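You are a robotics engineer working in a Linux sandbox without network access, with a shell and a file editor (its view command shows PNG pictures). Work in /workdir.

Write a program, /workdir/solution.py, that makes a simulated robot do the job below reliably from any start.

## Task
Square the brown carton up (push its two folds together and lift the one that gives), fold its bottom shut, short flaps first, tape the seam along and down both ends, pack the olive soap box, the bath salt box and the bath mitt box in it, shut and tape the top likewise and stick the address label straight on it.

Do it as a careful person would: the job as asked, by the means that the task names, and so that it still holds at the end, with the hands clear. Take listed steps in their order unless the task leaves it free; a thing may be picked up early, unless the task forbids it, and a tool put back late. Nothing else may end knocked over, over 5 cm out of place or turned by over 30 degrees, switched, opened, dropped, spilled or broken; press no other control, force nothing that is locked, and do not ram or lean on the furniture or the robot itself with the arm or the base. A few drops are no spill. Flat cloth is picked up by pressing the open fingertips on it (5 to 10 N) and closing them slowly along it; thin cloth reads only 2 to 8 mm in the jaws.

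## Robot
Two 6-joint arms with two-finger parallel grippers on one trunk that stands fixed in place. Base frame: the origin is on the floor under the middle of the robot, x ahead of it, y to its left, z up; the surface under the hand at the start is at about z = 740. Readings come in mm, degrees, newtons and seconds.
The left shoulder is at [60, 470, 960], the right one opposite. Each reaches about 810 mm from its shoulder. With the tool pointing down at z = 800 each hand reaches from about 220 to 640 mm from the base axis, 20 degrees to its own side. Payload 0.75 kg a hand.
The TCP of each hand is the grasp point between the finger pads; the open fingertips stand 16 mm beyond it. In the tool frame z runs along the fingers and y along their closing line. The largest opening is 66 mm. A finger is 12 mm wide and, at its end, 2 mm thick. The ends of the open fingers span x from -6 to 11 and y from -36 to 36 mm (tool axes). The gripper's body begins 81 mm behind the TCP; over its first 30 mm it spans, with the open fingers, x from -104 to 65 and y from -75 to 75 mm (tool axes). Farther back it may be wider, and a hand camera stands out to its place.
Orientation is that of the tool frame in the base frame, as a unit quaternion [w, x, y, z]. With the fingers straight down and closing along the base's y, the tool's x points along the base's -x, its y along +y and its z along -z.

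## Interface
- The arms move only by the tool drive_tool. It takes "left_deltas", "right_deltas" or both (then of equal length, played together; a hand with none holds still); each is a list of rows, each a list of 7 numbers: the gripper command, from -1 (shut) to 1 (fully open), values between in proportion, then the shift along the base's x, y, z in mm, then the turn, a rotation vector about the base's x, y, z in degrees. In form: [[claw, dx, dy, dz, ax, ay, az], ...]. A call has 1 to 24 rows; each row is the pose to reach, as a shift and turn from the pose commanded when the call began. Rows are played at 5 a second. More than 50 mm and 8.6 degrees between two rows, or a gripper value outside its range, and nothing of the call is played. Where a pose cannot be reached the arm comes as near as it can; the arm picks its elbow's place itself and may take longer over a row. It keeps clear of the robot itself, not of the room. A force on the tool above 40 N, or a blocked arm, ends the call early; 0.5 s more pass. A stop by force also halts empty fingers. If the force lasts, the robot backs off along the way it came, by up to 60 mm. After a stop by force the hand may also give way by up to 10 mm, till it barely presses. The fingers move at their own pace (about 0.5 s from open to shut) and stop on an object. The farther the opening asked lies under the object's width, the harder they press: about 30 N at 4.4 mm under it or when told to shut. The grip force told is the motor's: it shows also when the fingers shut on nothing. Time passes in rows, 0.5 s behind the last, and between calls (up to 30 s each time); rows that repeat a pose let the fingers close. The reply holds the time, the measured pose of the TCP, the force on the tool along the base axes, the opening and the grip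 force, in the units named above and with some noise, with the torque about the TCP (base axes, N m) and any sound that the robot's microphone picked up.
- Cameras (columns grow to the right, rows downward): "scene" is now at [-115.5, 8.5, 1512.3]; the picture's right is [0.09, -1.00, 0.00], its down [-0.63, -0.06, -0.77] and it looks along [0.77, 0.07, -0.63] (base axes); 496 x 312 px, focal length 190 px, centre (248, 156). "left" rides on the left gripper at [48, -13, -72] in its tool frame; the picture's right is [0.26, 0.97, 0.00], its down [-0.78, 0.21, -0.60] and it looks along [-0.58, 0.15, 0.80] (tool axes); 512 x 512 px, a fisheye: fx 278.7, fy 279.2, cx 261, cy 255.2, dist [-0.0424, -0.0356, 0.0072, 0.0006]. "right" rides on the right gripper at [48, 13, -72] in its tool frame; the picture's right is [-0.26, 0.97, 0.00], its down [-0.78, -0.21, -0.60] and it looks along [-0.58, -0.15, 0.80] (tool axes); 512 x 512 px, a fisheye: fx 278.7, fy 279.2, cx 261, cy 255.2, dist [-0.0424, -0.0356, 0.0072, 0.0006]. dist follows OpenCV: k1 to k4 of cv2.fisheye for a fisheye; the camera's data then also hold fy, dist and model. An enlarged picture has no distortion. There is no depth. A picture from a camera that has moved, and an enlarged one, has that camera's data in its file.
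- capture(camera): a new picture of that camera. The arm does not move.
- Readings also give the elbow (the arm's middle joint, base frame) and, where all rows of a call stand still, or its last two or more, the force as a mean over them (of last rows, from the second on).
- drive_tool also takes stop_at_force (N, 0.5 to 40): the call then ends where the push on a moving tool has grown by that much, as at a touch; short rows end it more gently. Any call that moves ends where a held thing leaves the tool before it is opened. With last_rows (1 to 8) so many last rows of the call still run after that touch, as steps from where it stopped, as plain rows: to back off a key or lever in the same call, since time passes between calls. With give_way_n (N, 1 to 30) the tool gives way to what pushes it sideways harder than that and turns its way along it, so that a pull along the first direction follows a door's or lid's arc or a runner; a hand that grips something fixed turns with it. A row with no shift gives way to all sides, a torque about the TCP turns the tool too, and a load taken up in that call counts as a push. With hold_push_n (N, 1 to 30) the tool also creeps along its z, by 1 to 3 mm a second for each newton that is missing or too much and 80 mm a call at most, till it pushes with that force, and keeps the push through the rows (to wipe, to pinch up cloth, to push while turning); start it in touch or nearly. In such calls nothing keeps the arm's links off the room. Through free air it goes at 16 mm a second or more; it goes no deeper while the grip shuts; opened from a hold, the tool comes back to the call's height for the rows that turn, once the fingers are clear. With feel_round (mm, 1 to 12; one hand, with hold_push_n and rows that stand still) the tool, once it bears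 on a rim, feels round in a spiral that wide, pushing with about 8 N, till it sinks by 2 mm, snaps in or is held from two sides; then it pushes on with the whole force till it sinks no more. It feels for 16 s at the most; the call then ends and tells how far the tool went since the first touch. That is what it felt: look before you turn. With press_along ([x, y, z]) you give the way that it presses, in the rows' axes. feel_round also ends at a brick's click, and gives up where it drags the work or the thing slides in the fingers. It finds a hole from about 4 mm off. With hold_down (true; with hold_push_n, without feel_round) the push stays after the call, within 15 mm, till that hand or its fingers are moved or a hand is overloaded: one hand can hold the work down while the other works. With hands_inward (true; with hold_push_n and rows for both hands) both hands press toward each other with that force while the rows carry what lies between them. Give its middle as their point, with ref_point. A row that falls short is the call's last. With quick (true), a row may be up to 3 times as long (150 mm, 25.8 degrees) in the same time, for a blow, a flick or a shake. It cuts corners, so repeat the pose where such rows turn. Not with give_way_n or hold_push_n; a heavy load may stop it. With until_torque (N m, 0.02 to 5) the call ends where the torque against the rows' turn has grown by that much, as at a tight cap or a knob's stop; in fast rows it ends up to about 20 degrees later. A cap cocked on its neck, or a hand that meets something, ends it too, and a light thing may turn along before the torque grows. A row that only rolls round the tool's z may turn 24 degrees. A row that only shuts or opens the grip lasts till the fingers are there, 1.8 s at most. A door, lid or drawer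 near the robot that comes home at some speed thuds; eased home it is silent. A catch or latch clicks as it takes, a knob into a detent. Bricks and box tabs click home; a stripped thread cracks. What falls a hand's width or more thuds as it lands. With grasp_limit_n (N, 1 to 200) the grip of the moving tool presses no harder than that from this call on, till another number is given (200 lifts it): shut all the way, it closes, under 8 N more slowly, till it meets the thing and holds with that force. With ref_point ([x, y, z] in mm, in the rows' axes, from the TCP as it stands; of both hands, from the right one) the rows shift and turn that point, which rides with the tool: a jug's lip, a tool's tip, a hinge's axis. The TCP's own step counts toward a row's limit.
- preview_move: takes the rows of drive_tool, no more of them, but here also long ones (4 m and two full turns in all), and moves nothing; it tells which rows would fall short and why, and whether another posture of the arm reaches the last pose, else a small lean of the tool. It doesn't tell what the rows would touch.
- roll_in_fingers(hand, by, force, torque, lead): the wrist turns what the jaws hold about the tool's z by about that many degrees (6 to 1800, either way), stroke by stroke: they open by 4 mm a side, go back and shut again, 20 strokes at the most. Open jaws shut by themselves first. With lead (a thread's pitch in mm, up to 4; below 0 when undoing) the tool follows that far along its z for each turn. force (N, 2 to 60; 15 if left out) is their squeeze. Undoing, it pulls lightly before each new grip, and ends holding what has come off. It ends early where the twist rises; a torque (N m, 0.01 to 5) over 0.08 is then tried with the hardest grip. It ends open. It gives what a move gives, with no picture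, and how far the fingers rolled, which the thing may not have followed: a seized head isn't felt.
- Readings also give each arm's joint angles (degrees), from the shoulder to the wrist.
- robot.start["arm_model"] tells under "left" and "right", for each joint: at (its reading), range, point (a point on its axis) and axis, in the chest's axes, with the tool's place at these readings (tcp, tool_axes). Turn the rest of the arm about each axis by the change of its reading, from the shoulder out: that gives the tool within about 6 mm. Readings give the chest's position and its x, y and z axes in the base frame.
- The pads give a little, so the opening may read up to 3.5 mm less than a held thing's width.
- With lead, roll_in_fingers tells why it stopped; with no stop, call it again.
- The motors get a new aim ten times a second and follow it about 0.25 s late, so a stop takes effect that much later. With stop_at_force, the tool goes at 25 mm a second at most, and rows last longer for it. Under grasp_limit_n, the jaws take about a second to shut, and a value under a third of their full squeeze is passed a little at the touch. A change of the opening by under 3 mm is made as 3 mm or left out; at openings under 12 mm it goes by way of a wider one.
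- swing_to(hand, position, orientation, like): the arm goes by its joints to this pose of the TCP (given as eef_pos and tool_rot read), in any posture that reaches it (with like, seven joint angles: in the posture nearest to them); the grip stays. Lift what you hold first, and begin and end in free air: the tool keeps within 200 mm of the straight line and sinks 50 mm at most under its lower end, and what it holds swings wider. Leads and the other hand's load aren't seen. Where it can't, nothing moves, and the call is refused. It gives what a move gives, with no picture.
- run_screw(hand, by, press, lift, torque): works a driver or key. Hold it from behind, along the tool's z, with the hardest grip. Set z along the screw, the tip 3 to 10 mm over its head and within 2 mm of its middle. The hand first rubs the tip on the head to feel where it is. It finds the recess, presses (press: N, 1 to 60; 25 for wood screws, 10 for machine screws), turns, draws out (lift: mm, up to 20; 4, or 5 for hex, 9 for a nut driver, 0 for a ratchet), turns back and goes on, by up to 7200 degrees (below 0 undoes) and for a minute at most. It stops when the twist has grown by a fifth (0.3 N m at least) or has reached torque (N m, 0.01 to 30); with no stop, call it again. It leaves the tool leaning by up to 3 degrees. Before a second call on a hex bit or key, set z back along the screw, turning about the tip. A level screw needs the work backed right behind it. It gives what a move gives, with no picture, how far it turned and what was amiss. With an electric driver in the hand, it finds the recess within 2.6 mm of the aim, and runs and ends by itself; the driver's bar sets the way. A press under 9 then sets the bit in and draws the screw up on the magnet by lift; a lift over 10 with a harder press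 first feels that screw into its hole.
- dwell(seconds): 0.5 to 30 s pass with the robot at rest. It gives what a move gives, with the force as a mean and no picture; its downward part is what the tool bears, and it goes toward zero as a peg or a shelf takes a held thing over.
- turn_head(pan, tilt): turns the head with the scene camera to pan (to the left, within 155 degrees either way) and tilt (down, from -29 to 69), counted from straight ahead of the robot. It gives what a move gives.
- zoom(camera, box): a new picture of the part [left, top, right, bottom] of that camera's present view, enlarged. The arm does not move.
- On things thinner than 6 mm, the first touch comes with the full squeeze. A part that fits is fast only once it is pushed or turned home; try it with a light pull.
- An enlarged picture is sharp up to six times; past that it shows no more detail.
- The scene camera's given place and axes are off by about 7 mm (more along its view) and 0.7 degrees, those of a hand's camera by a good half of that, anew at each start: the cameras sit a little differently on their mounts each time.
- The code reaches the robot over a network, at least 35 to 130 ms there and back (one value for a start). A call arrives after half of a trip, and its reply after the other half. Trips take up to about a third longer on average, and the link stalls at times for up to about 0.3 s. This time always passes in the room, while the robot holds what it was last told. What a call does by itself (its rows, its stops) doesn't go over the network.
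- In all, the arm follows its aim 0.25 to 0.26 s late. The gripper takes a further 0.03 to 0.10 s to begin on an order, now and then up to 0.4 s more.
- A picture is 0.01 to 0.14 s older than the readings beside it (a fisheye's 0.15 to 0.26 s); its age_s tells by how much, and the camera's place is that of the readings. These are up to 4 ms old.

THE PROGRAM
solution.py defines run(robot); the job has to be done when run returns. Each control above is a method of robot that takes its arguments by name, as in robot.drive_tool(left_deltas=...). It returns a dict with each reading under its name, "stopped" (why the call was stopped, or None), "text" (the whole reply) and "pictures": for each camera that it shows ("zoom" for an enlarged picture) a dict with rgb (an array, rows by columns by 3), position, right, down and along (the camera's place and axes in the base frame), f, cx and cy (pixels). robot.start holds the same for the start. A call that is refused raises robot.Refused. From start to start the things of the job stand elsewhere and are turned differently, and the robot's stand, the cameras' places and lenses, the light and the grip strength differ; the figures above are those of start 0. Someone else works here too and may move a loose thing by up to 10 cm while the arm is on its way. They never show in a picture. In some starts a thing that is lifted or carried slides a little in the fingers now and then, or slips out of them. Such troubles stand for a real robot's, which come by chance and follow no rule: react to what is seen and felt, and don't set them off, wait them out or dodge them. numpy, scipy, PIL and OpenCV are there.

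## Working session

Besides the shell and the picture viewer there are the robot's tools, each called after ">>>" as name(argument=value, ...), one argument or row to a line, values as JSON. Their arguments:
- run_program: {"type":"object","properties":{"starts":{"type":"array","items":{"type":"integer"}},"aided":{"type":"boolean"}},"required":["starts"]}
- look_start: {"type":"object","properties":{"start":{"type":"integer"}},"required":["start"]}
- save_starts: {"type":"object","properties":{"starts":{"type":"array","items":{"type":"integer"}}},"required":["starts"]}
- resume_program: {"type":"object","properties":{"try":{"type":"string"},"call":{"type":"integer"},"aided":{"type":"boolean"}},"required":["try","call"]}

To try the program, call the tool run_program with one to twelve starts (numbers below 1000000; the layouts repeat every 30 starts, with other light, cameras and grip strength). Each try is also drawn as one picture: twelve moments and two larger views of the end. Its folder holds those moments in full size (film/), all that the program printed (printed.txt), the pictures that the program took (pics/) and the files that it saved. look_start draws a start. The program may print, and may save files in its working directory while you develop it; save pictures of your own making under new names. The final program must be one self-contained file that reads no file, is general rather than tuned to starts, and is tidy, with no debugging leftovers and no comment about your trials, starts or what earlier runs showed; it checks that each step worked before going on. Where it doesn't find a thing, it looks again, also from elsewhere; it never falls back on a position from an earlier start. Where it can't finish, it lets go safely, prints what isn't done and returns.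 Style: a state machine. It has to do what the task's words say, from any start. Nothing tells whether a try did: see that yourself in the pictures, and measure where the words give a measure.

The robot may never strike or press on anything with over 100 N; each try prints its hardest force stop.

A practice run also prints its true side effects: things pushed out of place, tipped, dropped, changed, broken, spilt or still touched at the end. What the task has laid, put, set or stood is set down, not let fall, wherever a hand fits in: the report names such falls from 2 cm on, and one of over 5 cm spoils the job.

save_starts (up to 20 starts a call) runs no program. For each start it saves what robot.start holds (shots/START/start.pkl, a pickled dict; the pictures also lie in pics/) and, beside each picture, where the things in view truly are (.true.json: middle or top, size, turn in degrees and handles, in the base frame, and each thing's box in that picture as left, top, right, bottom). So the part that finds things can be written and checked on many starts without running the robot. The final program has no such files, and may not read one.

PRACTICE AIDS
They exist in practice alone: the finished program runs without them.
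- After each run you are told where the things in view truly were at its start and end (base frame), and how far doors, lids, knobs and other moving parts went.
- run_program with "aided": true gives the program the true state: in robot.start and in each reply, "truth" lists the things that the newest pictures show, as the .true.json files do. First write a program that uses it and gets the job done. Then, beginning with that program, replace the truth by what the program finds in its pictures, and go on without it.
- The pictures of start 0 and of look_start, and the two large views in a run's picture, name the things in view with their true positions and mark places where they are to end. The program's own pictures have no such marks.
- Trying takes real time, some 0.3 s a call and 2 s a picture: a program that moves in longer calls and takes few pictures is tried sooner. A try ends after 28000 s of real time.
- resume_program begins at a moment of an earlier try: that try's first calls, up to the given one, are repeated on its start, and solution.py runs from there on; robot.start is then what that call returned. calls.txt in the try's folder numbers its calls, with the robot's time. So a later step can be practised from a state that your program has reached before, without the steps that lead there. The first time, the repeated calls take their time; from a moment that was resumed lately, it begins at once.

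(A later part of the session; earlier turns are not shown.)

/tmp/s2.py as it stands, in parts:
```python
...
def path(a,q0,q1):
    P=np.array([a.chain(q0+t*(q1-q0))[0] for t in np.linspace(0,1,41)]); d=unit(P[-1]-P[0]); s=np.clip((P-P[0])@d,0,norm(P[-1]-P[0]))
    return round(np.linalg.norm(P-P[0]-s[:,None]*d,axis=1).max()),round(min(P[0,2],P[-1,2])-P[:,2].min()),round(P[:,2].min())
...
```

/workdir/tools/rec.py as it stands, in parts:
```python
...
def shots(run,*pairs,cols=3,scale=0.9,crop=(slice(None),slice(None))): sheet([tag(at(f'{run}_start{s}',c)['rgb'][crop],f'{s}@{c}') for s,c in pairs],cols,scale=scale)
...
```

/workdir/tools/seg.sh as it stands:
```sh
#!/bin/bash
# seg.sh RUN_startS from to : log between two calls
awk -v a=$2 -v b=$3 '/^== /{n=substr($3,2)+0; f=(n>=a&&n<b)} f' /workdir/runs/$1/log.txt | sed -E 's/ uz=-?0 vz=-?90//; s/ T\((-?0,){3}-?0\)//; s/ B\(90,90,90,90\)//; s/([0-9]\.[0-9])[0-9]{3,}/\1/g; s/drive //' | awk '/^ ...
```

```bash
cd /workdir && grep -n "    def " src/c_job.py | awk -F'[:( ]+' '{printf "%s:%s ", $1,$3}'; echo; sed -n '/def take_gun/,/def turn_over/p' src/c_job.py
```

```text
65:__init__ 76:step 89:attempt 93:boxes_left 96:tick 102:let_go 128:recover 132:give_up 136:lying_guesses 140:review_squaring 149:review_flaps 166:review_taping 171:review_turn 178:review_packing 188:park 193:hover 198:arrive 202:withdraw 211:touch_down 220:stand_back 226:confirm_carton 235:calibrate 248:survey 255:slide_flat 281:bend_flap 298:arc 319:raise_flap 326:raise_flap_further 330:shear 337:pinning 345:overhang 359:arc 367:lift 373:braced 402:open_carton 408:carry_by_flap 415:route 419:carried 442:make_room 451:square 455:stand_up 462:place_carton 477:on_flap 486:seam 493:long_flaps 497:short_flaps 500:flap_toward 503:short_fold 510:fold_short_flaps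 537:spread_long_flaps 542:route 546:beside 563:hand_over 569:holding 592:fold_near_flap 600:pose 638:fold_far_flap 645:pose 670:take_gun 698:follow_gun 704:clear_gun 717:gun_lifted 722:hold_flaps 737:roller_at 748:prying 752:roller_lag 755:gun_ready 759:stick_on_first_wall 772:tape_first_end 808:tape_seam 832:tape_last_end 839:pushing 859:cut_tape 867:lay_gun_down 880:return_gun 887:check_tape 900:turn_over 906:route 907:pose 919:plans 937:part 958:over_slot 964:over_rim 971:take_box 1001:set_box_in 1032:label_place 1037:label_pin 1046:take_label 1051:taking 1057:laying 1061:easiest 1065:worth 1070:works 1101:lay_label 1115:press_label 1131:smooth_label 1146:check_label 
    def take_gun(self):
        rig, right = self.rig, self.right
        self.tick(f"fold the {END_NAMES[self.end]} shut")
        self.review = "review_taping"
        self.gun = gun = self.eye.gun()
        if norm(gun.origin - self.lane.gun.origin) > 40:
            self.lane.gun = gun
        self.roller_trim = np.zeros(3)
        grasp = tip_at(gun.origin + gun.axes @ GUN_GRASP, gun.axes @ tool(0, GUN_TILT, 180), grip=jaws(50))
        self.arrive(right, replace(grasp, pos=grasp.pos - 55 * grasp.rot[:, 2]), 70)
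        rig.settle(right, tolerance=1.5)
        seen = self.eye.gun()
        if norm(seen.origin - gun.origin) > 12:
            raise Trouble("the tape gun is not where it was")
        rig.go(right, grasp, step=10)
        rig.grip(right, SHUT)
        if not 16 < right.width < 26:
            raise Trouble("the tape gun's handle is not between the fingers")
        self.held = "gun", [right]
        gun.hand_pos, gun.hand_rot = gun.axes.T @ (right.pos - gun.origin), gun.axes.T @ right.rot
        rig.go(right, *(gun.tipped(angle) for angle in np.linspace(5, ON_NOSE, 9)), step=14, swivel=5)
        rig.go(right, gun.tipped(ON_NOSE, 25), self.gun_lifted(), step=20)
        rig.go(right, self.gun_ready())
        self.follow_gun()
        if abs(self.gun.pivot) > MOST_PIVOT + max(self.attempt - 3, 0) or self.gun.hand_pos[2] - gun.hand_pos[2] > 13:
            raise Trouble("the tape gun has slipped in the jaws")
        return "hold_flaps"

    def follow_gun(self):
        """See how the gun sits in the jaws, and reckon with that from now on; returns how far off the roller was."""
        note_gun(self)
        before, self.gun = self.gun, self.eye.held_gun(self.gun, self.right)
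        return norm(before.roller(self.right) - self.gun.roller(self.right))

    def clear_gun(self):
        """Lift the gun off the carton, wherever it is there, and bring it back before the first end."""
        rig, right = self.rig, self.right
        top, run, _ = self.seam
        along = (self.gun.roller(right) - top) @ run + SEAM / 2
        self.roller_trim = np.zeros(3)
        if along > SEAM - 20:
            rig.go(right, self.roller_at(SEAM + 60, 0, 30), self.roller_at(SEAM + 60, 60, 0), step=10)
        if along > -5:
            rig.go(right, self.roller_at(min(along, SEAM - 60), 60, -20), step=12)
        if along > -45:
            rig.go(right, self.gun_ready(), step=20)

    def gun_lifted(self):
        aim = self.gun.tipped(ON_NOSE, 110)
        homeward = unit((self.right.shoulder - aim.pos) * (1, 1, 0))
        return choose(self.right, ([replace(aim, pos=aim.pos + inward * homeward)] for inward in (0, 15, 30, 45)), easy=64)[0]

    def hold_flaps(self):
        """The left hand presses both long flaps flat, with a finger on each."""
        rig, left = self.rig, self.left
        top, run, across = self.seam
        spot = top + 45 * run + 2 * across
        above, flat = choose(left, ([tip_at(spot + 75 * EZ, rot, grip=OPEN), tip_at(spot + 2 * EZ, rot, -12 * EZ)]
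                                             for lean in (30, 24, 36) for roll in (0, 180)
                                             for rot in [rolled(tool_leaning(-run, lean, closing=across), roll)]))
        self.arrive(left, above, 50)
        rig.settle(left, tolerance=2)
        self.confirm_carton()
        rig.go(left, flat, step=9, pause=2)
        self.carton = self.eye.glimpse(self.carton.with_flaps(dict.fromkeys(self.long_flaps, 90.0)))
        return "tape_first_end"

    def roller_at(self, along, height, lean, onward=0.0, down=0.0):
        """Aim with the roller's axle along the seam from its first end and above it, pushing onward and down.

        A turn of the gun in the jaws is made good as far as the arm's reach allows.
        """
        top, run, _ = self.seam
        roller = top + (along - SEAM / 2) * run + height * EZ + self.roller_trim
        aims = [self.gun.hanging(roller, run, lean, onward * run - down * EZ, share * self.gun.pivot) for share in (0, 0.15, 0.3, 0.45)]
        return max(aims, key=lambda aim: min(self.right.bend(aim), EASY_BEND))

    @property
    def prying(self):
        return max(self.right.width - HANDLE, 0)

    @property
    def roller_lag(self):
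        return self.gun.roller(self.right.aim) - self.gun.roller(self.right)

    def gun_ready(self):
        ready = self.roller_at(-60, 25, 5)
        return replace(ready, pos=ready.pos - 30 * self.seam[2])

    def stick_on_first_wall(self):
        """Roll a short way up the wall, harder each time, till tape is heard to come off; returns that push."""
        rig, right, at = self.rig, self.right, self.roller_at
        wall, low, high = -ROLLER_RADIUS, -TAPE_END, -24
        for push in (6, 8, 10):
            rips = rig.rips
            rig.go(right, at(wall, low, 3), at(wall, low, 3, push), step=5, pause=2)
            rig.go(right, at(wall, high, 3, push), step=3)
            if rig.rips > rips:
                return push
            rig.go(right, at(wall - 18, high, 3), at(wall - 18, low, 3), step=10)
        raise Trouble("the tape does not stick")

    def tape_first_end(self):
        """Press the tape on the end wall, roll it up the wall and lead it over the edge."""
        rig, right, at = self.rig, self.right, self.roller_at
        wall, above = -ROLLER_RADIUS, ROLLER_RADIUS + 13
        self.roller_trim = -WALL_DRIFT * self.seam[2]
        rig.go(right, at(wall - 30, -TAPE_END, 3), step=12)
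        rig.settle(right, tolerance=2)
        push = self.stick_on_first_wall()
        rig.go(right, at(wall, -3, 3, push), step=3)
        landing = 16 + 4 * min(self.attempt, 3)
        rig.go(right, at(wall, 7, 3, 2), at(wall + 2, above, 0), at(landing, above, -3), step=5, pause=1)
        self.follow_gun()
        if (self.roller_lag - self.roller_trim) @ self.seam[1] > 10:
            rig.go(right, at(landing - 10, above + 8, -3), step=5, pause=1)
        for _ in range(2):
            for _ in range(2):
                rig.go(right, at(landing, above, -3), step=5, pause=1)
                miss = self.roller_lag - self.roller_trim
                print("  miss", miss)
                if norm(miss) < 4:
                    break
                self.roller_trim = np.clip(self.roller_trim + miss, -15, 15)
            rig.go(right, at(landing, ROLLER_RADIUS, -3), at(landing, ROLLER_RADIUS, -3, 1.5, TAPE_PRESS), step=4.5, pause=2)
            if self.follow_gun() < 10:
                break
        print("  landed", (self.roller_lag - self.roller_trim) @ self.seam[1], rig.rips)
        sunk = self.roller_lag[2] - self.roller_trim[2]
        print("  sunk", sunk)
        if sunk > 12:
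            rig.go(right, at(wall - 30, 0, 0), step=10)
            raise Trouble("the roller has not come onto the flaps")
        self.roller_trim[2] = np.clip(-sunk, -8, 8)
        rig.go(right, at(85, ROLLER_RADIUS, -8, 1, TAPE_PRESS), step=4.5)
        note_gun(self)
        return "tape_seam"

    def tape_seam(self):
        """The left hand makes way and the roller runs on. Under both loads the upturned carton would sway on its flaps."""
        rig, left, right, at = self.rig, self.left, self.right, self.roller_at
        top, run, across = self.seam
        rig.relax(left)
        rig.shift(left, 20 * EZ - 50 * left.aim.rot[:, 2], step=10)
        spot = top + 48 * across - 5 * run
        above, flat = choose(left, ([tip_at(spot + 25 * EZ, rot, grip=OPEN), tip_at(spot + 3 * EZ, rot, -12 * EZ)]
                                    for lean in (60, 55, 50) for sideways in (0, 10, 20)
                                    for rot in [rolled(tool_leaning(-across, lean, sideways), 90)]))
        rig.go(left, Aim(left.aim.pos + 60 * across + 20 * run), replace(above, pos=above.pos + 40 * across), above)
        rig.settle(left, tolerance=2)
        for along in np.arange(SEAM - 50, SEAM + 5, 6):
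            rig.go(right, at(along, ROLLER_RADIUS, -8, 1, TAPE_PRESS), step=4, pause=1)
            if along - (self.roller_lag - self.roller_trim) @ run + PRY_RUN * self.prying > SEAM - 24:
                break
        note_gun(self)
        rig.go(left, replace(flat, load=NO_LOAD), step=6)
        rig.move({left: flat, right: at(SEAM - 18, ROLLER_RADIUS + 2, -8)}, pause=2)
        self.roller_trim = -WALL_DRIFT * across
        self.follow_gun()
        self.carton = self.eye.glimpse(self.carton)
        return "tape_last_end"

    def tape_last_end(self):
        """Lead the tape over the edge, push harder till it is heard to stick, and roll it down the end wall."""
        rig, right, at = self.rig, self.right, self.roller_at
        wall = SEAM + ROLLER_RADIUS + 6
        leans = (74, 70, 67, 64, 61, 58)[2 * (self.end == TOP):]
        lean = max(leans, key=lambda lean: min(right.least_bend([at(wall + 10, 2, lean), at(wall, -14, lean, -7)]), 58))

        def pushing(height, push):
            """The hand rolls back by as much as the gun has given way in the jaws."""
            aim = at(wall, height, lean, -push)
            return replace(aim, rot=rolled(aim.rot, -PRY_TURN * self.prying))

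        rig.go(right, at(wall - 4, ROLLER_RADIUS + 2, -5), at(wall + 8, 10, 30), at(wall + 10, 2, lean), step=10, swivel=4)
        rig.go(right, at(wall + 10, -14, lean), step=4)
        rips, push = rig.rips, 2.0
        while rig.rips == rips and push < 11:
            before = self.prying
            rig.go(right, pushing(-17, push), step=4, swivel=2, pause=2)
            print("  push", push, right.width, right.lag)
            push += 1.5 if self.prying < before + 0.5 else 0.3
        for height in (-28, -40, -52):
            rig.go(right, pushing(height, max(push, 7)), step=2.5, swivel=2)
            print("  down", push, right.width, right.lag)
        rig.go(right, Aim(), pause=1)
        note_gun(self)
        return "cut_tape"

    def cut_tape(self):
        rig, right, at = self.rig, self.right, self.roller_at
        wall = SEAM + ROLLER_RADIUS
        rig.go(right, at(wall + 28, -TAPE_END - 5, 54), at(wall + 45, -TAPE_END, 30), at(wall + 50, 60, 0), step=10)
        rig.go(right, at(SEAM - 60, 60, -20), self.gun_ready(), step=20)
        self.follow_gun()
        return "return_gun"

    def lay_gun_down(self):
        """Where it lay at first. With its nose on the table, the gun is turned back in the jaws."""
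        rig, right = self.rig, self.right
        self.gun = gun = replace(self.gun, origin=self.lane.gun.origin, axes=self.lane.gun.axes)
        rig.go(right, self.gun_lifted(), step=20)
        rig.go(right, gun.tipped(ON_NOSE, 25), gun.tipped(ON_NOSE), step=10)
        rig.go(right, *(gun.slipped(gun.pivot * (angle / ON_NOSE - 1)).tipped(angle) for angle in np.linspace(ON_NOSE, 0, 10)[1:]), step=12, swivel=5)
        rig.relax(right)
        rig.grip(right, jaws(50))
        self.held = None
        rig.shift(right, -60 * right.aim.rot[:, 2], step=14)
        rig.shift(right, 60 * EZ)

    def return_gun(self):
        self.rig.relax(self.left)
        self.rig.shift(self.left, 40 * EZ - 50 * self.left.aim.rot[:, 2], step=14)
        self.lay_gun_down()
        self.stand_back(self.carton)
        return "check_tape"

    def check_tape(self):
        """The seam and the near end are judged by sight; the far end, which is hidden, was judged by ear."""
        task = f"tape the {END_NAMES[self.end]}"
        if not self.eye.is_taped(*self.seam):
            if self.attempt < 4:
                return "review_taping"
            self.doubtful.append(task)
        self.tick(task)
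        self.review = "review_turn" if self.end == BOTTOM else "take_label"
        return "turn_over" if self.end == BOTTOM else "take_label"

    # ------------------------------------------------------------ packing

    def turn_over(self):
```

```bash
cd /workdir; grep -n "least_share" src/c_job.py; grep -E "^== (take_gun|check_tape|recover)|^  tape|^!!" runs/095_start202029/log.txt | cut -c1-170
```

```text
1087:        if norm(self.eye.label(least_share=0.4).middle - label.middle) > 8:
  tape gun[49] (432,-335) -14 None
== take_gun @238
  tape gun[240] (435,-336) -14 None
  tape gun[244] (435,-337) -12 err(2,0) 2
== check_tape @326
  tape [64, 64, 63, 64, 66, 63, 63, 65, 63, 63, 63, 62, 63, -1, -1, -1]
== take_gun @329
  tape gun[331] (436,-340) -15 None
  tape gun[336] (435,-342) -12 err(1,-1) 2
!! return gun: a move was stopped (out of reach)
== recover @419
== take_gun @425
  tape gun[427] (429,-349) -4 None
  tape gun[435] (430,-350) -4 err(2,1) -0
== check_tape @518
  tape [66, 65, 63, 64, 63, 63, 63, 64, 64, 65, 65, 65, 64, 67, 67, 65]
== take_gun @697
  tape gun[699] (442,-337) -14 None
  tape gun[703] (441,-339) -10 err(2,-1) 4
== check_tape @778
  tape [2, 63, 62, 63, 63, 63, 64, 61, 61, 56, 57, 58, 56, 26, 24, 23]
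== take_gun @781
  tape gun[783] (430,-338) -15 None
  tape gun[787] (430,-339) -12 err(2,0) 2
!! return gun: a move was stopped (out of reach)
== recover @860
== take_gun @866
  tape gun[868] (432,-342) -12 None
  tape gun[875] (432,-342) -12 err(2,2) -0
== check_tape @952
  tape [63, 61, 62, 63, 61, 62, 66, 61, 65, 60, 59, 60, 58, 28, 26, 25]
```

```bash
cd /workdir && sed -n 1,234p src/c_job.py
```

```text
# ---------------------------------------------------------------- the job

PARKED = {LEFT: vec(250, 650, 1100), RIGHT: vec(250, -650, 1100)}
# Fingertips, azimuth, tilt and roll of the right hand and the way that its wrist is bent; the left one mirrors them.
SHOWN_POSES = (((390, -260, 940), (70, 30, -10), 1), ((330, -120, 870), (110, 35, 100), 1), ((340, 30, 870), (130, 35, 100), 1),
               ((410, -20, 940), (80, 55, 100), 1), ((340, 20, 870), (130, 45, 180), 1), ((420, -210, 870), (120, 35, -170), 1),
               ((390, -170, 880), (50, 60, 10), 1), ((360, -240, 940), (80, 45, -100), 1), ((420, -250, 940), (60, 60, 180), -1),
               ((420, -150, 870), (120, 20, 160), -1))
TASKS = ("square the carton up", "fold the bottom shut", "tape the bottom", *(f"pack the {kind.name}" for kind in BOXES),
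         "fold the top shut", "tape the top", "stick the label on")
END_NAMES = {BOTTOM: "bottom", TOP: "top"}
MOST_TRIES = {"slide_flat": 9, "raise_flap": 8, "fold_short_flaps": 6, "fold_near_flap": 7, "take_gun": 7, "place_carton": 6, "recover": 8, "review_squaring": 8, "review_flaps": 6, "give_up": 1}
SPRING_BACK, OVER_SQUARE, LEAST_SQUARE, LEAST_FOLD = 54.0, 138.0, 80.0, 35.0
CREASE_TORQUE, PIN_FORCE = 240.0, 18.0
TAPE_END, TAPE_PRESS, MOST_PIVOT, ON_NOSE = 55.0, 8.0, 13.0, 80.0
# Pressed on a wall, the gun gives toward the far flap by about so much.
WALL_DRIFT = 6.0
# For each millimetre that the gun's handle pries the jaws apart, the gun turns by so much and its roller runs so far ahead.
PRY_TURN, PRY_RUN = 3.8, 15.0
SQUEEZE, SQUEEZE_OFFSET = 6.5, 29.0
GRIP_DEPTH, BOX_SQUEEZE, BOX_WEIGHT = 13.0, 12.0, 1.5
PICK_TILTS = [(3, 0), (12, 0), (20, 0), (10, 8), (20, 8), (30, 0), (30, 8), (10, 16), (20, 16), (30, 16), (40, 8), (20, 24), (35, 24)]
LABEL_PITCHES, LABEL_ASIDES = (33, 42, 25, 50, 58), (18, 10, 25, 5, 0, 32)
CARRY_TILTS = [(3, 0), (8, 5), (12, 10), (16, 15), (20, 20), (26, 25)]


def choose(arm, routes, beside=None, easy=EASY_BEND, flex_sign=1):
    """The first route that the arm follows with ease, or else the one that stretches it least."""
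    best, most = None, LEAST_BEND
    for route in routes:
        bend = arm.least_bend(route, flex_sign, beside)
        if bend >= easy:
            return route
        if bend > most:
            best, most = route, bend
    if best is None:
        raise Trouble(f"the work is out of the {arm.side} arm's reach")
    return best


def is_parked(arm):
    return norm(arm.aim.pos - PARKED[arm.side]) < 30


def crease_force(bend, radius):
    return CREASE_TORQUE / radius * float(np.clip(bend / SPRING_BACK, 0, 1))


def pitched(direction, pitch, bank, away):
    """Fingers down, their tips swung by pitch along direction and by bank to the side that lies toward away."""
    return turn(direction, bank * np.sign(np.cross(EZ, direction) @ away)) @ tool(bearing(direction), pitch)


def between(start, end, share, height=0.0):
    """Turn and new middle of a carton on its way from start to end."""
    return (turn_by(share * turn_between(start.axes, end.axes)),
            start.middle + share * (end.middle - start.middle) + height * EZ)


class Job:
    """The state machine: each state is a method that does one step, checks it and names the next."""

    def __init__(self, robot):
        self.rig = Rig(robot)
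        self.left, self.right = self.rig.arms
        self.eye = Eye(self.rig)
        self.carton = self.lane = self.gun = self.held = self.way_back = self.label_grasp = self.label_sign = None
        self.end = BOTTOM
        self.to_do, self.doubtful = list(TASKS), []
        self.roller_trim = np.zeros(3)
        self.tries = Counter()
        self.state = self.review = "calibrate"

    def step(self):
        state = self.state
        self.tries[state, len(self.to_do)] += 1
        try:
            if self.attempt > MOST_TRIES.get(state, 4):
                self.state = "give_up"
            else:
                self.state = getattr(self, state)()
        except (Trouble, self.rig.robot.Refused) as trouble:
            print(f"{state.replace('_', ' ')}: {trouble}")
            self.state = None if state == "give_up" else "recover"

    @property
    def attempt(self):
        return self.tries[self.state, len(self.to_do)]

    @property
    def boxes_left(self):
        return [kind for kind in BOXES if f"pack the {kind.name}" in self.to_do]

    def tick(self, task):
        if task in self.to_do:
            self.to_do.remove(task)

    # ------------------------------------------------------------ when something goes wrong

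    def let_go(self):
        """Put down what is held, and take both hands out of the way."""
        rig, (held, arms) = self.rig, self.held or (None, ())
        if held == "gun" and self.right.width > 10:
            with suppress(Trouble):
                self.clear_gun()
            self.lay_gun_down()
        elif held == "label":
            rig.grip(self.right, jaws(10))
        elif held == "box" and self.left.width > 10:
            rig.go(self.left, Aim(np.append(self.left.pos[:2], max(self.left.pos[2], self.way_back[0].pos[2]))), *self.way_back, step=14)
            rig.grip(self.left, OPEN, grasp_limit_n=200)
        elif held == "carton":
            if len(arms) > 1 or arms[0].width > 0.8:
                rig.lower(arms, min(arm.tip[2] for arm in arms) - TABLE - 25, step=6)
            rig.move({arm: Aim(grip=jaws(arm.width + 20), load=NO_LOAD) for arm in arms}, pause=4)
        self.held = None
        rig.move({arm: Aim(load=NO_LOAD) for arm in rig.arms}, grasp_limit_n=200)
        for arm in rig.arms:
            if not is_parked(arm):
                for up in (970 - arm.tip[2], 60, 0) * int(arm.tip[2] < 1100):
                    with suppress(Trouble):
                        self.withdraw(arm, 60, max(up, 0))
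                        break
        self.park(*rig.arms)

    def recover(self):
        self.let_go()
        return self.review

    def give_up(self):
        print("Not done: " + ", ".join(self.doubtful + self.to_do))
        self.let_go()

    def lying_guesses(self):
        lying = replace(self.carton, origin=(TABLE + CARD) * EZ, axes=turn(EZ, -90))
        return [replace(lying, shear=shear).moved(self.carton.middle, 0) for shear in (2, 38, 90)]

    def review_squaring(self):
        """Go on from how the carton lies or stands."""
        standing = replace(self.carton, shear=90).standing(self.carton.middle, WORK_HEADING, bottom_up=True)
        self.carton = self.eye.likeliest([*self.lying_guesses(), standing])
        self.carton = self.eye.carton(self.carton, BACK_BOTTOM)
        if self.carton.shear < 10:
            return "slide_flat"
        return "place_carton" if not self.carton.lying else "stand_up" if self.carton.shear > LEAST_SQUARE else "make_room"

    def review_flaps(self):
        """Go on from how far the flaps are folded."""
        near, far = (self.flap_toward(side * self.seam[2]) for side in (-1, 1))
        raised = -40.0 * (far == BACK_BOTTOM)
        guesses = [self.carton.with_flaps({**dict.fromkeys(self.short_flaps, short), near: near_angle, far: far_angle})
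                   for short, near_angle, far_angle in ((0, 0, raised), (65, 0, raised), (87, 50, raised), (87, 50, 50), (90, 90, 90))]
        self.carton = self.eye.likeliest(guesses + self.lying_guesses() * (self.end == BOTTOM), near, far)
        if self.carton.lying:
            self.review = "review_squaring"
            return self.review
        if self.carton.flaps[far] > LEAST_FOLD:
            return "take_gun"
        if self.carton.flaps[near] > LEAST_FOLD:
            return "fold_near_flap"
        self.carton = self.eye.carton(self.carton, *self.short_flaps)
        return "place_carton"

    def review_taping(self):
        """Go on from where the carton stands, be its flaps down or sprung up."""
        self.carton = self.eye.likeliest([self.carton.with_flaps(dict.fromkeys(self.long_flaps, angle)) for angle in (50.0, 90.0)])
        return "take_gun"

    def review_turn(self):
        """Go on from which end of the carton is up."""
        spot, direction = self.carton.middle, bearing(self.seam[1])
        self.carton = self.eye.likeliest([self.carton.standing(spot, direction, bottom_up) for bottom_up in (True, False)])
        self.end = TOP if self.carton.axes[2, 1] > 0 else BOTTOM
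        return "place_carton" if self.end == TOP else "turn_over"

    def review_packing(self):
        """Go on from which boxes are in the carton."""
        self.carton = self.eye.likeliest([self.carton])
        for kind in self.boxes_left:
            if self.eye.shows_inside(self.carton, kind):
                self.tick(f"pack the {kind.name}")
        return "place_carton"

    # ------------------------------------------------------------ moves that several states use

    def park(self, *arms):
        for arm in arms:
            if not is_parked(arm):
                self.rig.swing(arm, Aim(PARKED[arm.side], tool(0, 0), load=NO_LOAD))

    def hover(self, arm, aim, height=110.0):
        """Swing in above aim, as high as the arm reaches."""
        options = [replace(aim, pos=aim.pos + EZ * height * share) for share in (1, 0.8, 0.6, 0.4, 0.2)]
        self.rig.swing(arm, max(options, key=lambda above: min(arm.least_bend([above, aim]), EASY_BEND)))

    def arrive(self, arm, aim, height=110.0):
        self.hover(arm, aim, height)
        self.rig.go(arm, aim)

    def withdraw(self, arm, back, up):
        """Draw the hand back along its fingers and up, less far up where the arm would be stretched."""
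        rig = self.rig
        away = arm.aim.pos - back * arm.aim.rot[:, 2]
        homeward = unit((arm.shoulder - away) * (1, 1, 0))
        rig.go(arm, *choose(arm, ([Aim(arm.aim.pos - 25 * arm.aim.rot[:, 2] + 8 * EZ + inward / 4 * homeward, load=NO_LOAD),
                                   Aim(away + up * EZ + inward * homeward)]
                                  for inward in (0, 15, 30, 45, 60)), flex_sign=1 if arm.planned[4] > 0 else -1), step=14)

    def touch_down(self, arm, point, rot, table=False):
        """Lower the shut fingertips onto a level face at point; returns the height that they read there."""
        self.rig.go(arm, tip_at(point + 9 * EZ, rot), tip_at(point + 5 * EZ, rot))
        if not self.rig.lower([arm], 21):
            raise Trouble("the fingers found no surface")
        if table and abs(arm.tip[2] - TABLE) < 7:
            self.eye.note_touch(arm, TABLE + 0.5)
        return arm.tip[2]

    def stand_back(self, expected, *flaps):
        """Take the hands out of the view, and see how the carton has come to stand."""
        self.carton = expected
        self.park(*self.rig.arms)
        self.carton = self.eye.carton(expected, *flaps)

    def confirm_carton(self):
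        """Look once more with the hands poised: someone may have moved the carton meanwhile."""
        seen, _ = self.eye.nearest(self.carton)
        if not seen.is_near(self.carton, 12, 6):
            self.carton = seen
            raise Trouble("the carton is not where it was")

    # ------------------------------------------------------------ squaring up
```

```bash
cd /workdir && tools/seg.sh 095_start202029 238 420; grep -A3 -E "^(41[5-9]) " runs/095_start202029/calls.txt | cut -c1-200 | head -12; sed -n '/^class Gun/,/^class Lane/p' src/b_model.py; grep -n "^GUN_\|^ROLL\|^HANDLE\|^NOSE" src/b_model.py
```

```text
take_gun@238:  tape gun[240] (435,-336) -14 None
  tape gun[244] (435,-337) -12 err(2,0) 2
  roller[251] u,w,z (-56,-28,29) lean 5 rips 0 true-believed in gun axes(-2,-2,-5) tilt 93 w21.9
  pivot 1.9 2.6 287 [ 0.  0. -0.]
hold_flaps@252:  conf[258] mid(344,-50,859) u-28 th=88 B(51,90,57,90)  ERR(2,0,0) yaw-0 th-3 
  e581  glim[260] mid(343,-50,859) u-28 th=90  ERR(0,0,0) yaw0 th-1 
tape_first_end@260:[264] R p(451,-96,1083) e[-14.2  18.7  -2. ] F(6,1,-11) w24.3 heard: rip
[265] R p(451,-96,1106) e[-14.3  19.3   0.1] F(5,-1,-11) w24.3 heard: rip
  roller[267] u,w,z (22,-4,22) lean -4 rips 2 true-believed in gun axes(2,-3,-6) tilt 93 w21.9
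  pivot 3.9 2.6 303 [ 0.  0. -0.]
  miss [4.1 3.4 0.1]
  miss [ 0.3 -0.5  0.4]
[271] R p(456,-100,1122) e[-3.4  5.6  4.2] F(-1,-4,8) w22.4 heard: rip
  roller[272] u,w,z (24,-1,15) lean -4 rips 3 true-believed in gun axes(3,-6,-2) tilt 90 w22.4
  pivot 0.7 -0.2 317 [0. 0. 0.]
  landed -4.0 3
  sunk -2.3
[274] R p(416,-81,1119) e[-1.4  2.1  3.3] F(8,4,9) w22.4 heard: rip, rip
  roller[275] u,w,z (79,-2,14) lean -8 rips 5 true-believed in gun axes(3,-6,-1) tilt 90 w22.4
tape_seam@275:[281] R p(352,-45,1120) e[-2.2  3.8  4.2] F(4,4,6) w22.4 heard: rip, rip, rip
  roller[285] u,w,z (179,-4,14) lean -9 rips 8 true-believed in gun axes(5,-7,-1) tilt 89 w22.7
[286] L p(371,4,914) e[-5.5  2.1 -5.6] F(1,0,5) w65.9 heard: rip
  roller[288] u,w,z (190,1,17) lean -9 rips 9 true-believed in gun axes(5,-6,0) tilt 90 w22.1
  pivot -0.2 0.1 278 [0. 0. 0.]
  e604  glim[290] mid(344,-50,859) u-28 th=90  ERR(1,1,0) yaw0 th-1 
tape_last_end@290:  push 2.0 21.9 [-0.3 -2.8  0.1]
  push 3.5 22.4 [-3.2 -1.8 -0.6]
  push 5.0 24.0 [-12.3  -0.9  -1.3]
  push 5.3 25.7 [-12.6  -0.4  -1.4]
  push 5.6 27.3 [-10.7  -0.3  -1.9]
  push 5.8 27.8 [-8.2 -0.5 -2.1]
  push 6.1 27.8 [-8.1 -0.5 -1.9]
  push 7.6 27.8 [-8.3 -0.2 -0.9]
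  push 9.2 28.1 [-22.8   2.1   0.4]
  push 10.7 27.0 [-60.9   7.3   1.4]
  down 12.2 25.1 [-62.6   8.4  -0.7]
  down 12.2 22.4 [-62.8   8.   -2.8]
  down 12.2 22.4 [-63.9   7.4  -7.4]
  roller[308] u,w,z (153,-3,-2) lean 84 rips 9 true-believed in gun axes(-4,-2,11) tilt 87 w22.4
cut_tape@308:[309] R p(193,39,1124) e[-34.9  23.6 -43.1] F(-2,3,-8) w22.7 heard: snap
  roller[312] u,w,z (-59,-34,24) lean 4 rips 9 true-believed in gun axes(7,-3,-6) tilt 97 w21.9
  pivot 5.4 4.9 280 [0. 0. 0.]
return_gun@313:  look[326] mid(362,-64,859) u-21 th=90  err(0,0,0) yaw0 tilt90
check_tape@326:  tape [64, 64, 63, 64, 66, 63, 63, 65, 63, 63, 63, 62, 63, -1, -1, -1]
review_taping@327:  wide[329] mid(362,-64,859) u-21 th=90  err(-1,0,0) yaw0 tilt90
take_gun@329:  tape gun[331] (436,-340) -15 None
  tape gun[336] (435,-342) -12 err(1,-1) 2
  roller[343] u,w,z (-56,-30,22) lean 4 rips 9 true-believed in gun axes(-2,-2,-10) tilt 95 w21.6
  pivot 4.7 6.1 289 [-0.  0.  0.]
hold_flaps@344:  conf[348] mid(362,-64,859) u-21 th=90  ERR(1,0,0) yaw-0 th-1 
  e487  glim[350] mid(362,-68,859) u-21 th=88  ERR(2,0,0) yaw-0 th-3 
tape_first_end@350:[363] R p(464,-83,1089) e[-28.9  32.2   1.9] F(8,1,-11) w26.7 heard: rip
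[364] R p(464,-82,1112) e[-29.1  33.    3.7] F(7,0,-10) w26.7 heard: rip
  roller[366] u,w,z (12,-9,26) lean -1 rips 11 true-believed in gun axes(12,4,-5) tilt 95 w21.6
  pivot 2.0 1.0 299 [12.2  0.   0. ]
  miss [2.6 6.3 1. ]
  miss [ 1.   0.8 -2.6]
[371] R p(476,-97,1133) e[-6.2  5.9  0. ] F(1,-1,6) w21.6 heard: rip
  roller[372] u,w,z (28,-3,11) lean -3 rips 12 true-believed in gun axes(-1,-6,2) tilt 89 w21.6
  pivot -2.1 -2.1 308 [0. 0. 0.]
  landed -3.9 12
  sunk 1.0
[374] R p(437,-85,1127) e[-4.7  2.8  0.5] F(9,5,8) w21.9 heard: rip, rip
  roller[375] u,w,z (85,-4,10) lean -8 rips 14 true-believed in gun axes(1,-7,3) tilt 90 w21.9
tape_seam@375:[382] R p(371,-60,1129) e[-3.9  2.2  2.7] F(8,4,7) w21.9 heard: rip, rip
[385] R p(354,-54,1130) e[-4.2  2.3  3.2] F(7,6,7) w21.9 heard: rip
  roller[388] u,w,z (192,-3,11) lean -8 rips 17 true-believed in gun axes(2,-8,4) tilt 89 w21.9
  roller[391] u,w,z (189,0,13) lean -8 rips 17 true-believed in gun axes(3,-7,-2) tilt 94 w21.9
  pivot 2.3 3.4 287 [9.2 0.  0. ]
  e741  glim[393] mid(372,-68,859) u-21 th=88  ERR(0,0,0) yaw-1 th-3 
tape_last_end@393:  push 2.0 21.6 [-8.2 -2.2 -4.4]
  push 3.5 21.9 [-14.   -1.7  -4.8]
  push 5.0 21.9 [-15.   -1.2  -5. ]
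[400] R p(74,60,998) e[ 5.1  7.8 12.4] F(-5,8,-6) w21.9 heard: rip
  push 6.5 21.9 [-16.1  -1.   -5.2]
[401] R p(81,59,989) e[12.2  7.5 14.4] F(-2,-1,-1) w22.4 heard: rip
  down 8.0 22.4 [-23.2  -0.5  -7.4]
  down 8.0 22.7 [-23.2  -0.5  -6.8]
  down 8.0 23.0 [-23.2  -0.1  -8.1]
  roller[405] u,w,z (196,-4,-23) lean 80 rips 19 true-believed in gun axes(-13,-20,24) tilt 96 w23.0
cut_tape@405:[407] R p(249,-16,1196) e[-1.4  1.6  5.2] F(-4,-7,-10) w19.4 heard: snap
  roller[409] u,w,z (-60,-38,27) lean 5 rips 19 true-believed in gun axes(-8,-7,0) tilt 97 w19.4
  pivot 7.9 9.2 298 [-0.   0.  11.8]
return_gun@410:[419] R p(334,-321,760) e[ 18.5   2.7 -39.8] F(4,3,-8) w50.2 right hand out of reach, approached as far as the arm can: row 2 (row 2: t
!! return gun: a move was stopped (out of reach)
recover@419:
415 690.4 s drive_tool
416 692.1 s drive_tool
417 692.9 s drive_tool
418 695.5 s drive_tool
419 696.6 s drive_tool
420 697.4 s drive_tool
421 699.2 s drive_tool
422 701.5 s swing_to
class Gun:
    """Axes: from handle to nose, from roller to blade, and upward as it lies. Once held, also the tool's pose in these."""
    origin: np.ndarray
    axes: np.ndarray
    hand_pos: np.ndarray = None
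    hand_rot: np.ndarray = None
    pivot: float = 0.0

    def aim(self, roller, axes, force=(0, 0, 0), borne=1.0):
        """Aim that carries the gun with its roller at a point, where it exerts force."""
        lever = axes @ (ROLLER - self.hand_pos)
        load = wrench(borne * GUN_WEIGHT * EZ, axes @ (GUN_MASS_CENTRE - self.hand_pos)) + wrench(np.asarray(force, float), lever)
        return Aim(roller - lever, axes @ self.hand_rot, SHUT, load)

    def hanging(self, roller, run, lean, force=(0, 0, 0), bank=0.0):
        """The same with the nose down and the handle leaning ahead along run."""
        nose, up = -sin(lean) * run - cos(lean) * EZ, np.cross(EZ, run)
        return self.aim(roller, np.column_stack([nose, np.cross(up, nose), up]) @ turn(EY, bank), force)

    def pose(self, pos, rot):
        """Origin and axes of the gun that a hand in this pose holds."""
        axes = rot @ self.hand_rot.T
        return pos - axes @ self.hand_pos, axes

    def roller(self, hand):
        origin, axes = self.pose(hand.pos, hand.rot)
        return origin + axes @ ROLLER

    def slipped(self, angle, slide=(0, 0, 0)):
        """The same gun, turned in the jaws about their closing line and slid between them."""
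        return replace(self, hand_pos=self.hand_pos - slide, hand_rot=turn(EY, -angle) @ self.hand_rot, pivot=self.pivot + angle)

    def tipped(self, angle, height=0.0):
        """Aim with the gun tipped up on its nose, a little aside from the feeder: so its weight does not twist it in the jaws."""
        axes = turn(EZ, -0.65 * angle) @ turn(self.axes @ heading(55), angle) @ self.axes
        nose = self.origin + self.axes @ (GUN_NOSE + angle / 6 * EY) + height * EZ
        return self.aim(nose + axes @ (ROLLER - GUN_NOSE), axes, (0, 0, 0 if height else -2))


def outline(middle, yaw, size):
    """Points round a level rectangle."""
    steps = np.linspace(-0.5, 0.5, 15)
    edges = np.array([point for end in (-0.5, 0.5) for step in steps for point in ((end, step), (step, end))])
    return middle + (edges * size[:2]) @ turn(EZ, yaw)[:, :2].T


@dataclass
class Lane:
129:GUN_WEIGHT, ROLLER_RADIUS, HANDLE, GUN_TILT, GUN_LYING_Z = 5.0, 12.5, 22.0, 30.0, TABLE + 29
130:ROLLER, GUN_MASS_CENTRE, GUN_GRASP = vec(137, -51, 0), vec(15, -5, 0), vec(-54, -18, -21)
131:GUN_NOSE, ROLL, ROLL_RADIUS = vec(144, -58, -29), vec(35, 8, 0), 52.5
138:HANDLE_SHAPE = np.array([(x + math.copysign(dx, x + 94), -18 + y * dy, z * dz) for x in (-152, -28) for y in (-1, 1) for z in (-1, 1)
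142:ROLLER_FRONT = np.array([ROLLER + ROLLER_RADIUS * heading(angle) + z * EZ for angle in (-110, -90, -70, -50) for z in (-24, 24)])
```

```bash
cd /workdir && for d in runs/095_*; do echo "--- $d"; awk '/^== /{st=$2; if(st=="tape_last_end") printf "\n%s", $3} st=="tape_last_end"&&/^  (push|down)/{gsub(/\[/,"",$0); printf " %s%.1f/%.1f/%d", substr($1,1,1),$2,$3,$4} (st=="tape_last_end"||st=="cut_tape")&&/heard/{sub(/.*heard: /,""); printf " <%s>", $0} /^  tape \[/{gsub(/[],[]/,""); m=99; for(i=2;i<=14;i++) if($i<m) m=$i; printf "  => seam %s wall %s %s %s", m,$15,$16,$17} /^!!/{printf " !!%s", substr($0,4,30)}' $d/log.txt; echo; done | cut -c1-260; grep -h "finger_force\|grip" runs/095_start202029/printed.txt | head -3
```

```text
--- runs/095_start202029

@290 p2.0/21.9/0 p3.5/22.4/-3 p5.0/24.0/-12 p5.3/25.7/-12 p5.6/27.3/-10 p5.9/27.8/-8 p6.2/27.8/-8 p7.7/27.8/-8 p9.2/28.1/-22 p10.7/27.0/-60 d12.2/25.1/-62 d12.2/22.4/-62 d12.2/22.4/-63 <snap>  => seam 62 wall -1 -1 -1
@393 p2.0/21.6/-8 p3.5/21.9/-14 p5.0/21.9/-15 <rip> p6.5/21.9/-16 <rip> d8.0/22.4/-23 d8.0/22.7/-23 d8.0/23.0/-23 <snap> !!return gun: a move was stopped
@487 p2.0/21.9/-1 p3.5/22.7/-7 p3.8/23.2/-7 p4.1/23.5/-7 <rip> p5.6/23.8/-7 d7.1/24.3/-6 <rip> d7.1/24.8/-6 d7.1/25.1/-6 <snap>  => seam 63 wall 67 67 65
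@748 p2.0/22.4/-2 p3.5/23.5/-7 p3.8/24.8/-7 <rip> p4.1/26.2/-7 d4.4/27.8/-5 d4.4/28.1/-5 d4.4/28.1/-1 <snap>  => seam 2 wall 26 24 23
@835 p2.0/22.4/0 p3.5/24.0/-8 <snap, rip> p3.8/25.9/-8 d4.1/28.1/-6 d4.1/28.6/-4 d4.1/28.6/-2 <snap> !!return gun: a move was stopped
@922 p2.0/22.4/0 p3.5/23.2/-5 p3.8/24.0/-5 <rip> p4.1/25.1/-5 d4.4/26.7/-5 d4.4/27.8/-2 d4.4/28.1/0 <snap>  => seam 58 wall 28 26 25
--- runs/095_start221746

@298 p2.0/22.6/-4 p2.3/22.9/-3 <rip> p3.8/23.7/-3 <rip> d4.1/27.8/-15 d4.1/28.3/-12 d4.1/28.3/-7 <snap>  => seam 59 wall 60 55 54
@548 p2.0/22.6/-7 p2.3/23.3/-9 p2.6/23.5/-8 p4.1/24.1/-8 p4.4/25.0/-8 p4.7/26.7/-9 p5.0/27.9/-6 p5.3/29.1/-1 p5.6/31.2/0 <snap> p5.9/22.8/-39 p7.4/21.8/-48 p8.9/21.7/-55 p10.4/21.7/-60 d11.9/21.7/-79 d11.9/21.8/-79 d11.9/22.2/-79 <rip> <snap>  => seam 56 wall 
@645 p2.0/22.6/-8 p2.3/22.8/-8 p3.8/23.1/-8 <rip> p5.3/24.1/-10 d5.6/26.8/-14 d5.6/28.3/-6 d5.6/29.6/0 <snap>  => seam 55 wall 30 25 24
--- runs/095_start343286

@291 <rip> p2.0/21.8/-1 <rip> d3.5/22.0/-2 d3.5/22.0/-3 <rip> d3.5/22.0/-3 <snap>  => seam 61 wall 63 63 62
@537 <rip> p2.0/21.8/0 <rip> d3.5/22.7/-5 d3.5/22.9/-6 <rip> d3.5/23.1/-6 <snap, rip> <snap>  => seam 58 wall 46 39 40
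--- runs/095_start54

@315 p2.0/22.4/3 p3.5/24.0/-5 <rip> p3.8/25.7/-5 d4.1/28.1/-5 d4.1/29.4/-5 d4.1/29.4/-5 <snap>  => seam 60 wall 69 61 64
@562 p2.0/22.1/0 p3.5/23.2/-6 p3.8/24.3/-7 <rip> p4.1/25.7/-7 d4.4/27.8/-7 d4.4/28.4/-1 d4.4/28.4/6 <snap>  => seam 57 wall 48 48 44
--- runs/095_start575368
 !!raise flap: the work is out of !!raise flap: the work is out of !!raise flap: the work is out of !!raise flap: the work is out of !!raise flap: the work is out of !!raise flap: the work is out of
--- runs/095_start809200

@298 p2.0/21.8/2 <rip> p3.5/23.0/-4 d3.8/26.1/-18 d3.8/28.1/-14 d3.8/28.1/-13 <snap>  => seam 60 wall 66 68 62
@544 p2.0/22.2/2 p3.5/23.4/-5 <rip> p3.8/24.6/-7 d4.1/26.5/-8 <rip> d4.1/27.7/-3 d4.1/27.7/0 <snap>  => seam 57 wall 33 34 31
--- runs/095_start835313

@280 p2.0/21.7/-2 <rip> p3.5/21.7/-2 <rip> d5.0/22.1/-5 d5.0/22.1/-5 <rip> d5.0/22.1/-6 <snap>  => seam 61 wall 48 45 41
@528 p2.0/21.6/-1 <rip> p3.5/21.6/-2 <rip> d5.0/22.8/-7 <rip> d5.0/23.3/-11 <snap, rip> d5.0/23.4/-11 <snap>  => seam 57 wall 28 20 18
--- runs/095_start895525

@293 p2.0/21.7/-1 p3.5/22.0/-2 <rip> p5.0/22.4/-4 <rip> d6.5/24.1/-15 d6.5/25.2/-12 d6.5/25.2/-10 <snap>  => seam 61 wall 69 69 66
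@554 <rip> p2.0/22.0/0 <rip> d3.5/25.2/-20 d3.5/27.6/-17 d3.5/28.3/-7 <snap>  => seam 57 wall 52 48 45
```

```bash
cd /workdir && python3 - <<'E'
import sys; sys.path.insert(0,'tools')
from rec import *
shots('095',(202029,288),(202029,308),(202029,312),(202029,391),(202029,405),(202029,409),cols=3,scale=0.85)
E
```

```text
(no output)
```

View /workdir/v/a.png

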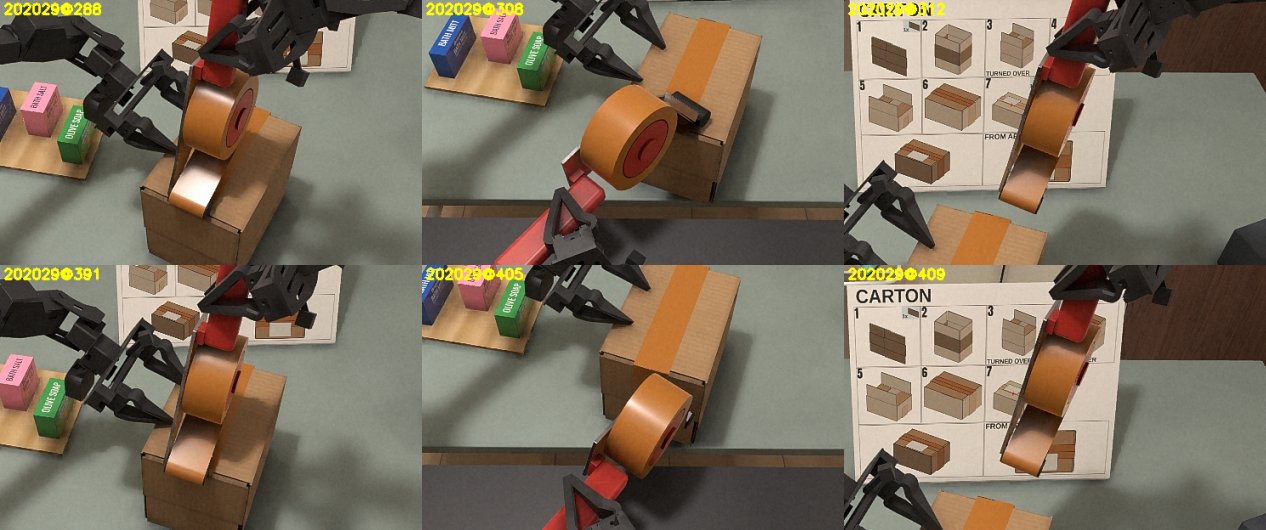

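```bash
cd /workdir && W=130 tools/seg.sh 095_start202029 697 748; grep -E "out of reach" runs/095_start202029/log.txt | cut -c1-420;  python3 - <<'E'
import sys; sys.path.insert(0,'tools')
from rec import *
shots('095',(202029,778),(202029,952),(221746,590),cols=3,scale=0.85)
E
```

```text
take_gun@697:  tape gun[699] (442,-337) -14 None
  tape gun[703] (441,-339) -10 err(2,-1) 4
  roller[710] u,w,z (-56,-28,29) lean 5 rips 23 true-believed in gun axes(-3,-3,-5) tilt 93 w21.9
  pivot 2.6 3.3 251 [ 0.  0. -0.]
hold_flaps@711:  conf[714] mid(359,15,790) u-29 th=92 T(54,90,51,90)  ERR(2,1,0) yaw-58 th2 
  e566  glim[716] mid(358,14,790) u-28 th=92 T(90,90,90,90)  ERR(1,0,0) yaw-58 th1 
tape_first_end@716:[720] R p(463,-30,983) e[-18.4  20.   -1.5] F(7,1,-7) w24.3 heard: rip
  roller[724] u,w,z (20,-6,23) lean -3 rips 24 true-believed in gun axes(2,-3,-5) tilt 93 w21.9
  pivot 2.2 3.0 279 [0. 0. 0.]
  miss [ 2.4  5.3 -1.7]
  miss [1.  1.4 1. ]
[728] R p(471,-33,1057) e[-2.4  6.1  9.5] F(5,1,11) w21.9 heard: snap, rip
  roller[729] u,w,z (22,3,17) lean -4 rips 25 true-believed in gun axes(1,-4,0) tilt 90 w21.9
  pivot 0.7 -0.8 279 [0. 0. 0.]
  landed -2.2 25
  sunk -4.6
[731] R p(428,-12,1053) e[-2.8  4.3  4.3] F(8,6,5) w21.9 heard: rip, rip
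  roller[732] u,w,z (82,-1,17) lean -8 rips 27 true-believed in gun axes(2,-5,0) tilt 90 w21.9
tape_seam@732:[737] R p(363,22,1055) e[-4.1  4.8  6.3] F(6,6,5) w21.9 heard: rip, rip
[739] R p(352,28,1056) e[-4.4  4.7  6.6] F(6,7,6) w21.9 heard: rip
[742] R p(337,36,1056) e[-4.   4.3  6.9] F(6,6,6) w21.9 heard: rip
  roller[743] u,w,z (185,-1,19) lean -8 rips 31 true-believed in gun axes(4,-4,0) tilt 90 w21.9
  roller[746] u,w,z (188,2,22) lean -8 rips 31 true-believed in gun axes(4,-4,0) tilt 90 w21.9
  pivot -0.7 0.3 240 [0. 0. 0.]
  e654  glim[748] mid(359,13,790) u-28 th=92 T(90,90,90,90)  ERR(1,-4,0) yaw-59 th1 
[419] drive R p(334,-321,760) e[ 18.5   2.7 -39.8] F(4,3,-8) w50.2 right hand out of reach, approached as far as the arm can: row 2 (row 2: the arm would meet the robot's body; short by 9.0 mm and 0.0 degrees)
!! return gun: a move was stopped (out of reach)
[860] drive R p(334,-325,782) e[ 11.    1.6 -31.4] F(6,3,-6) w49.7 right hand out of reach, approached as far as the arm can: row 3 (row 3: the arm would meet the robot's body; short by 9.0 mm and 0.0 degrees)
!! return gun: a move was stopped (out of reach)
```

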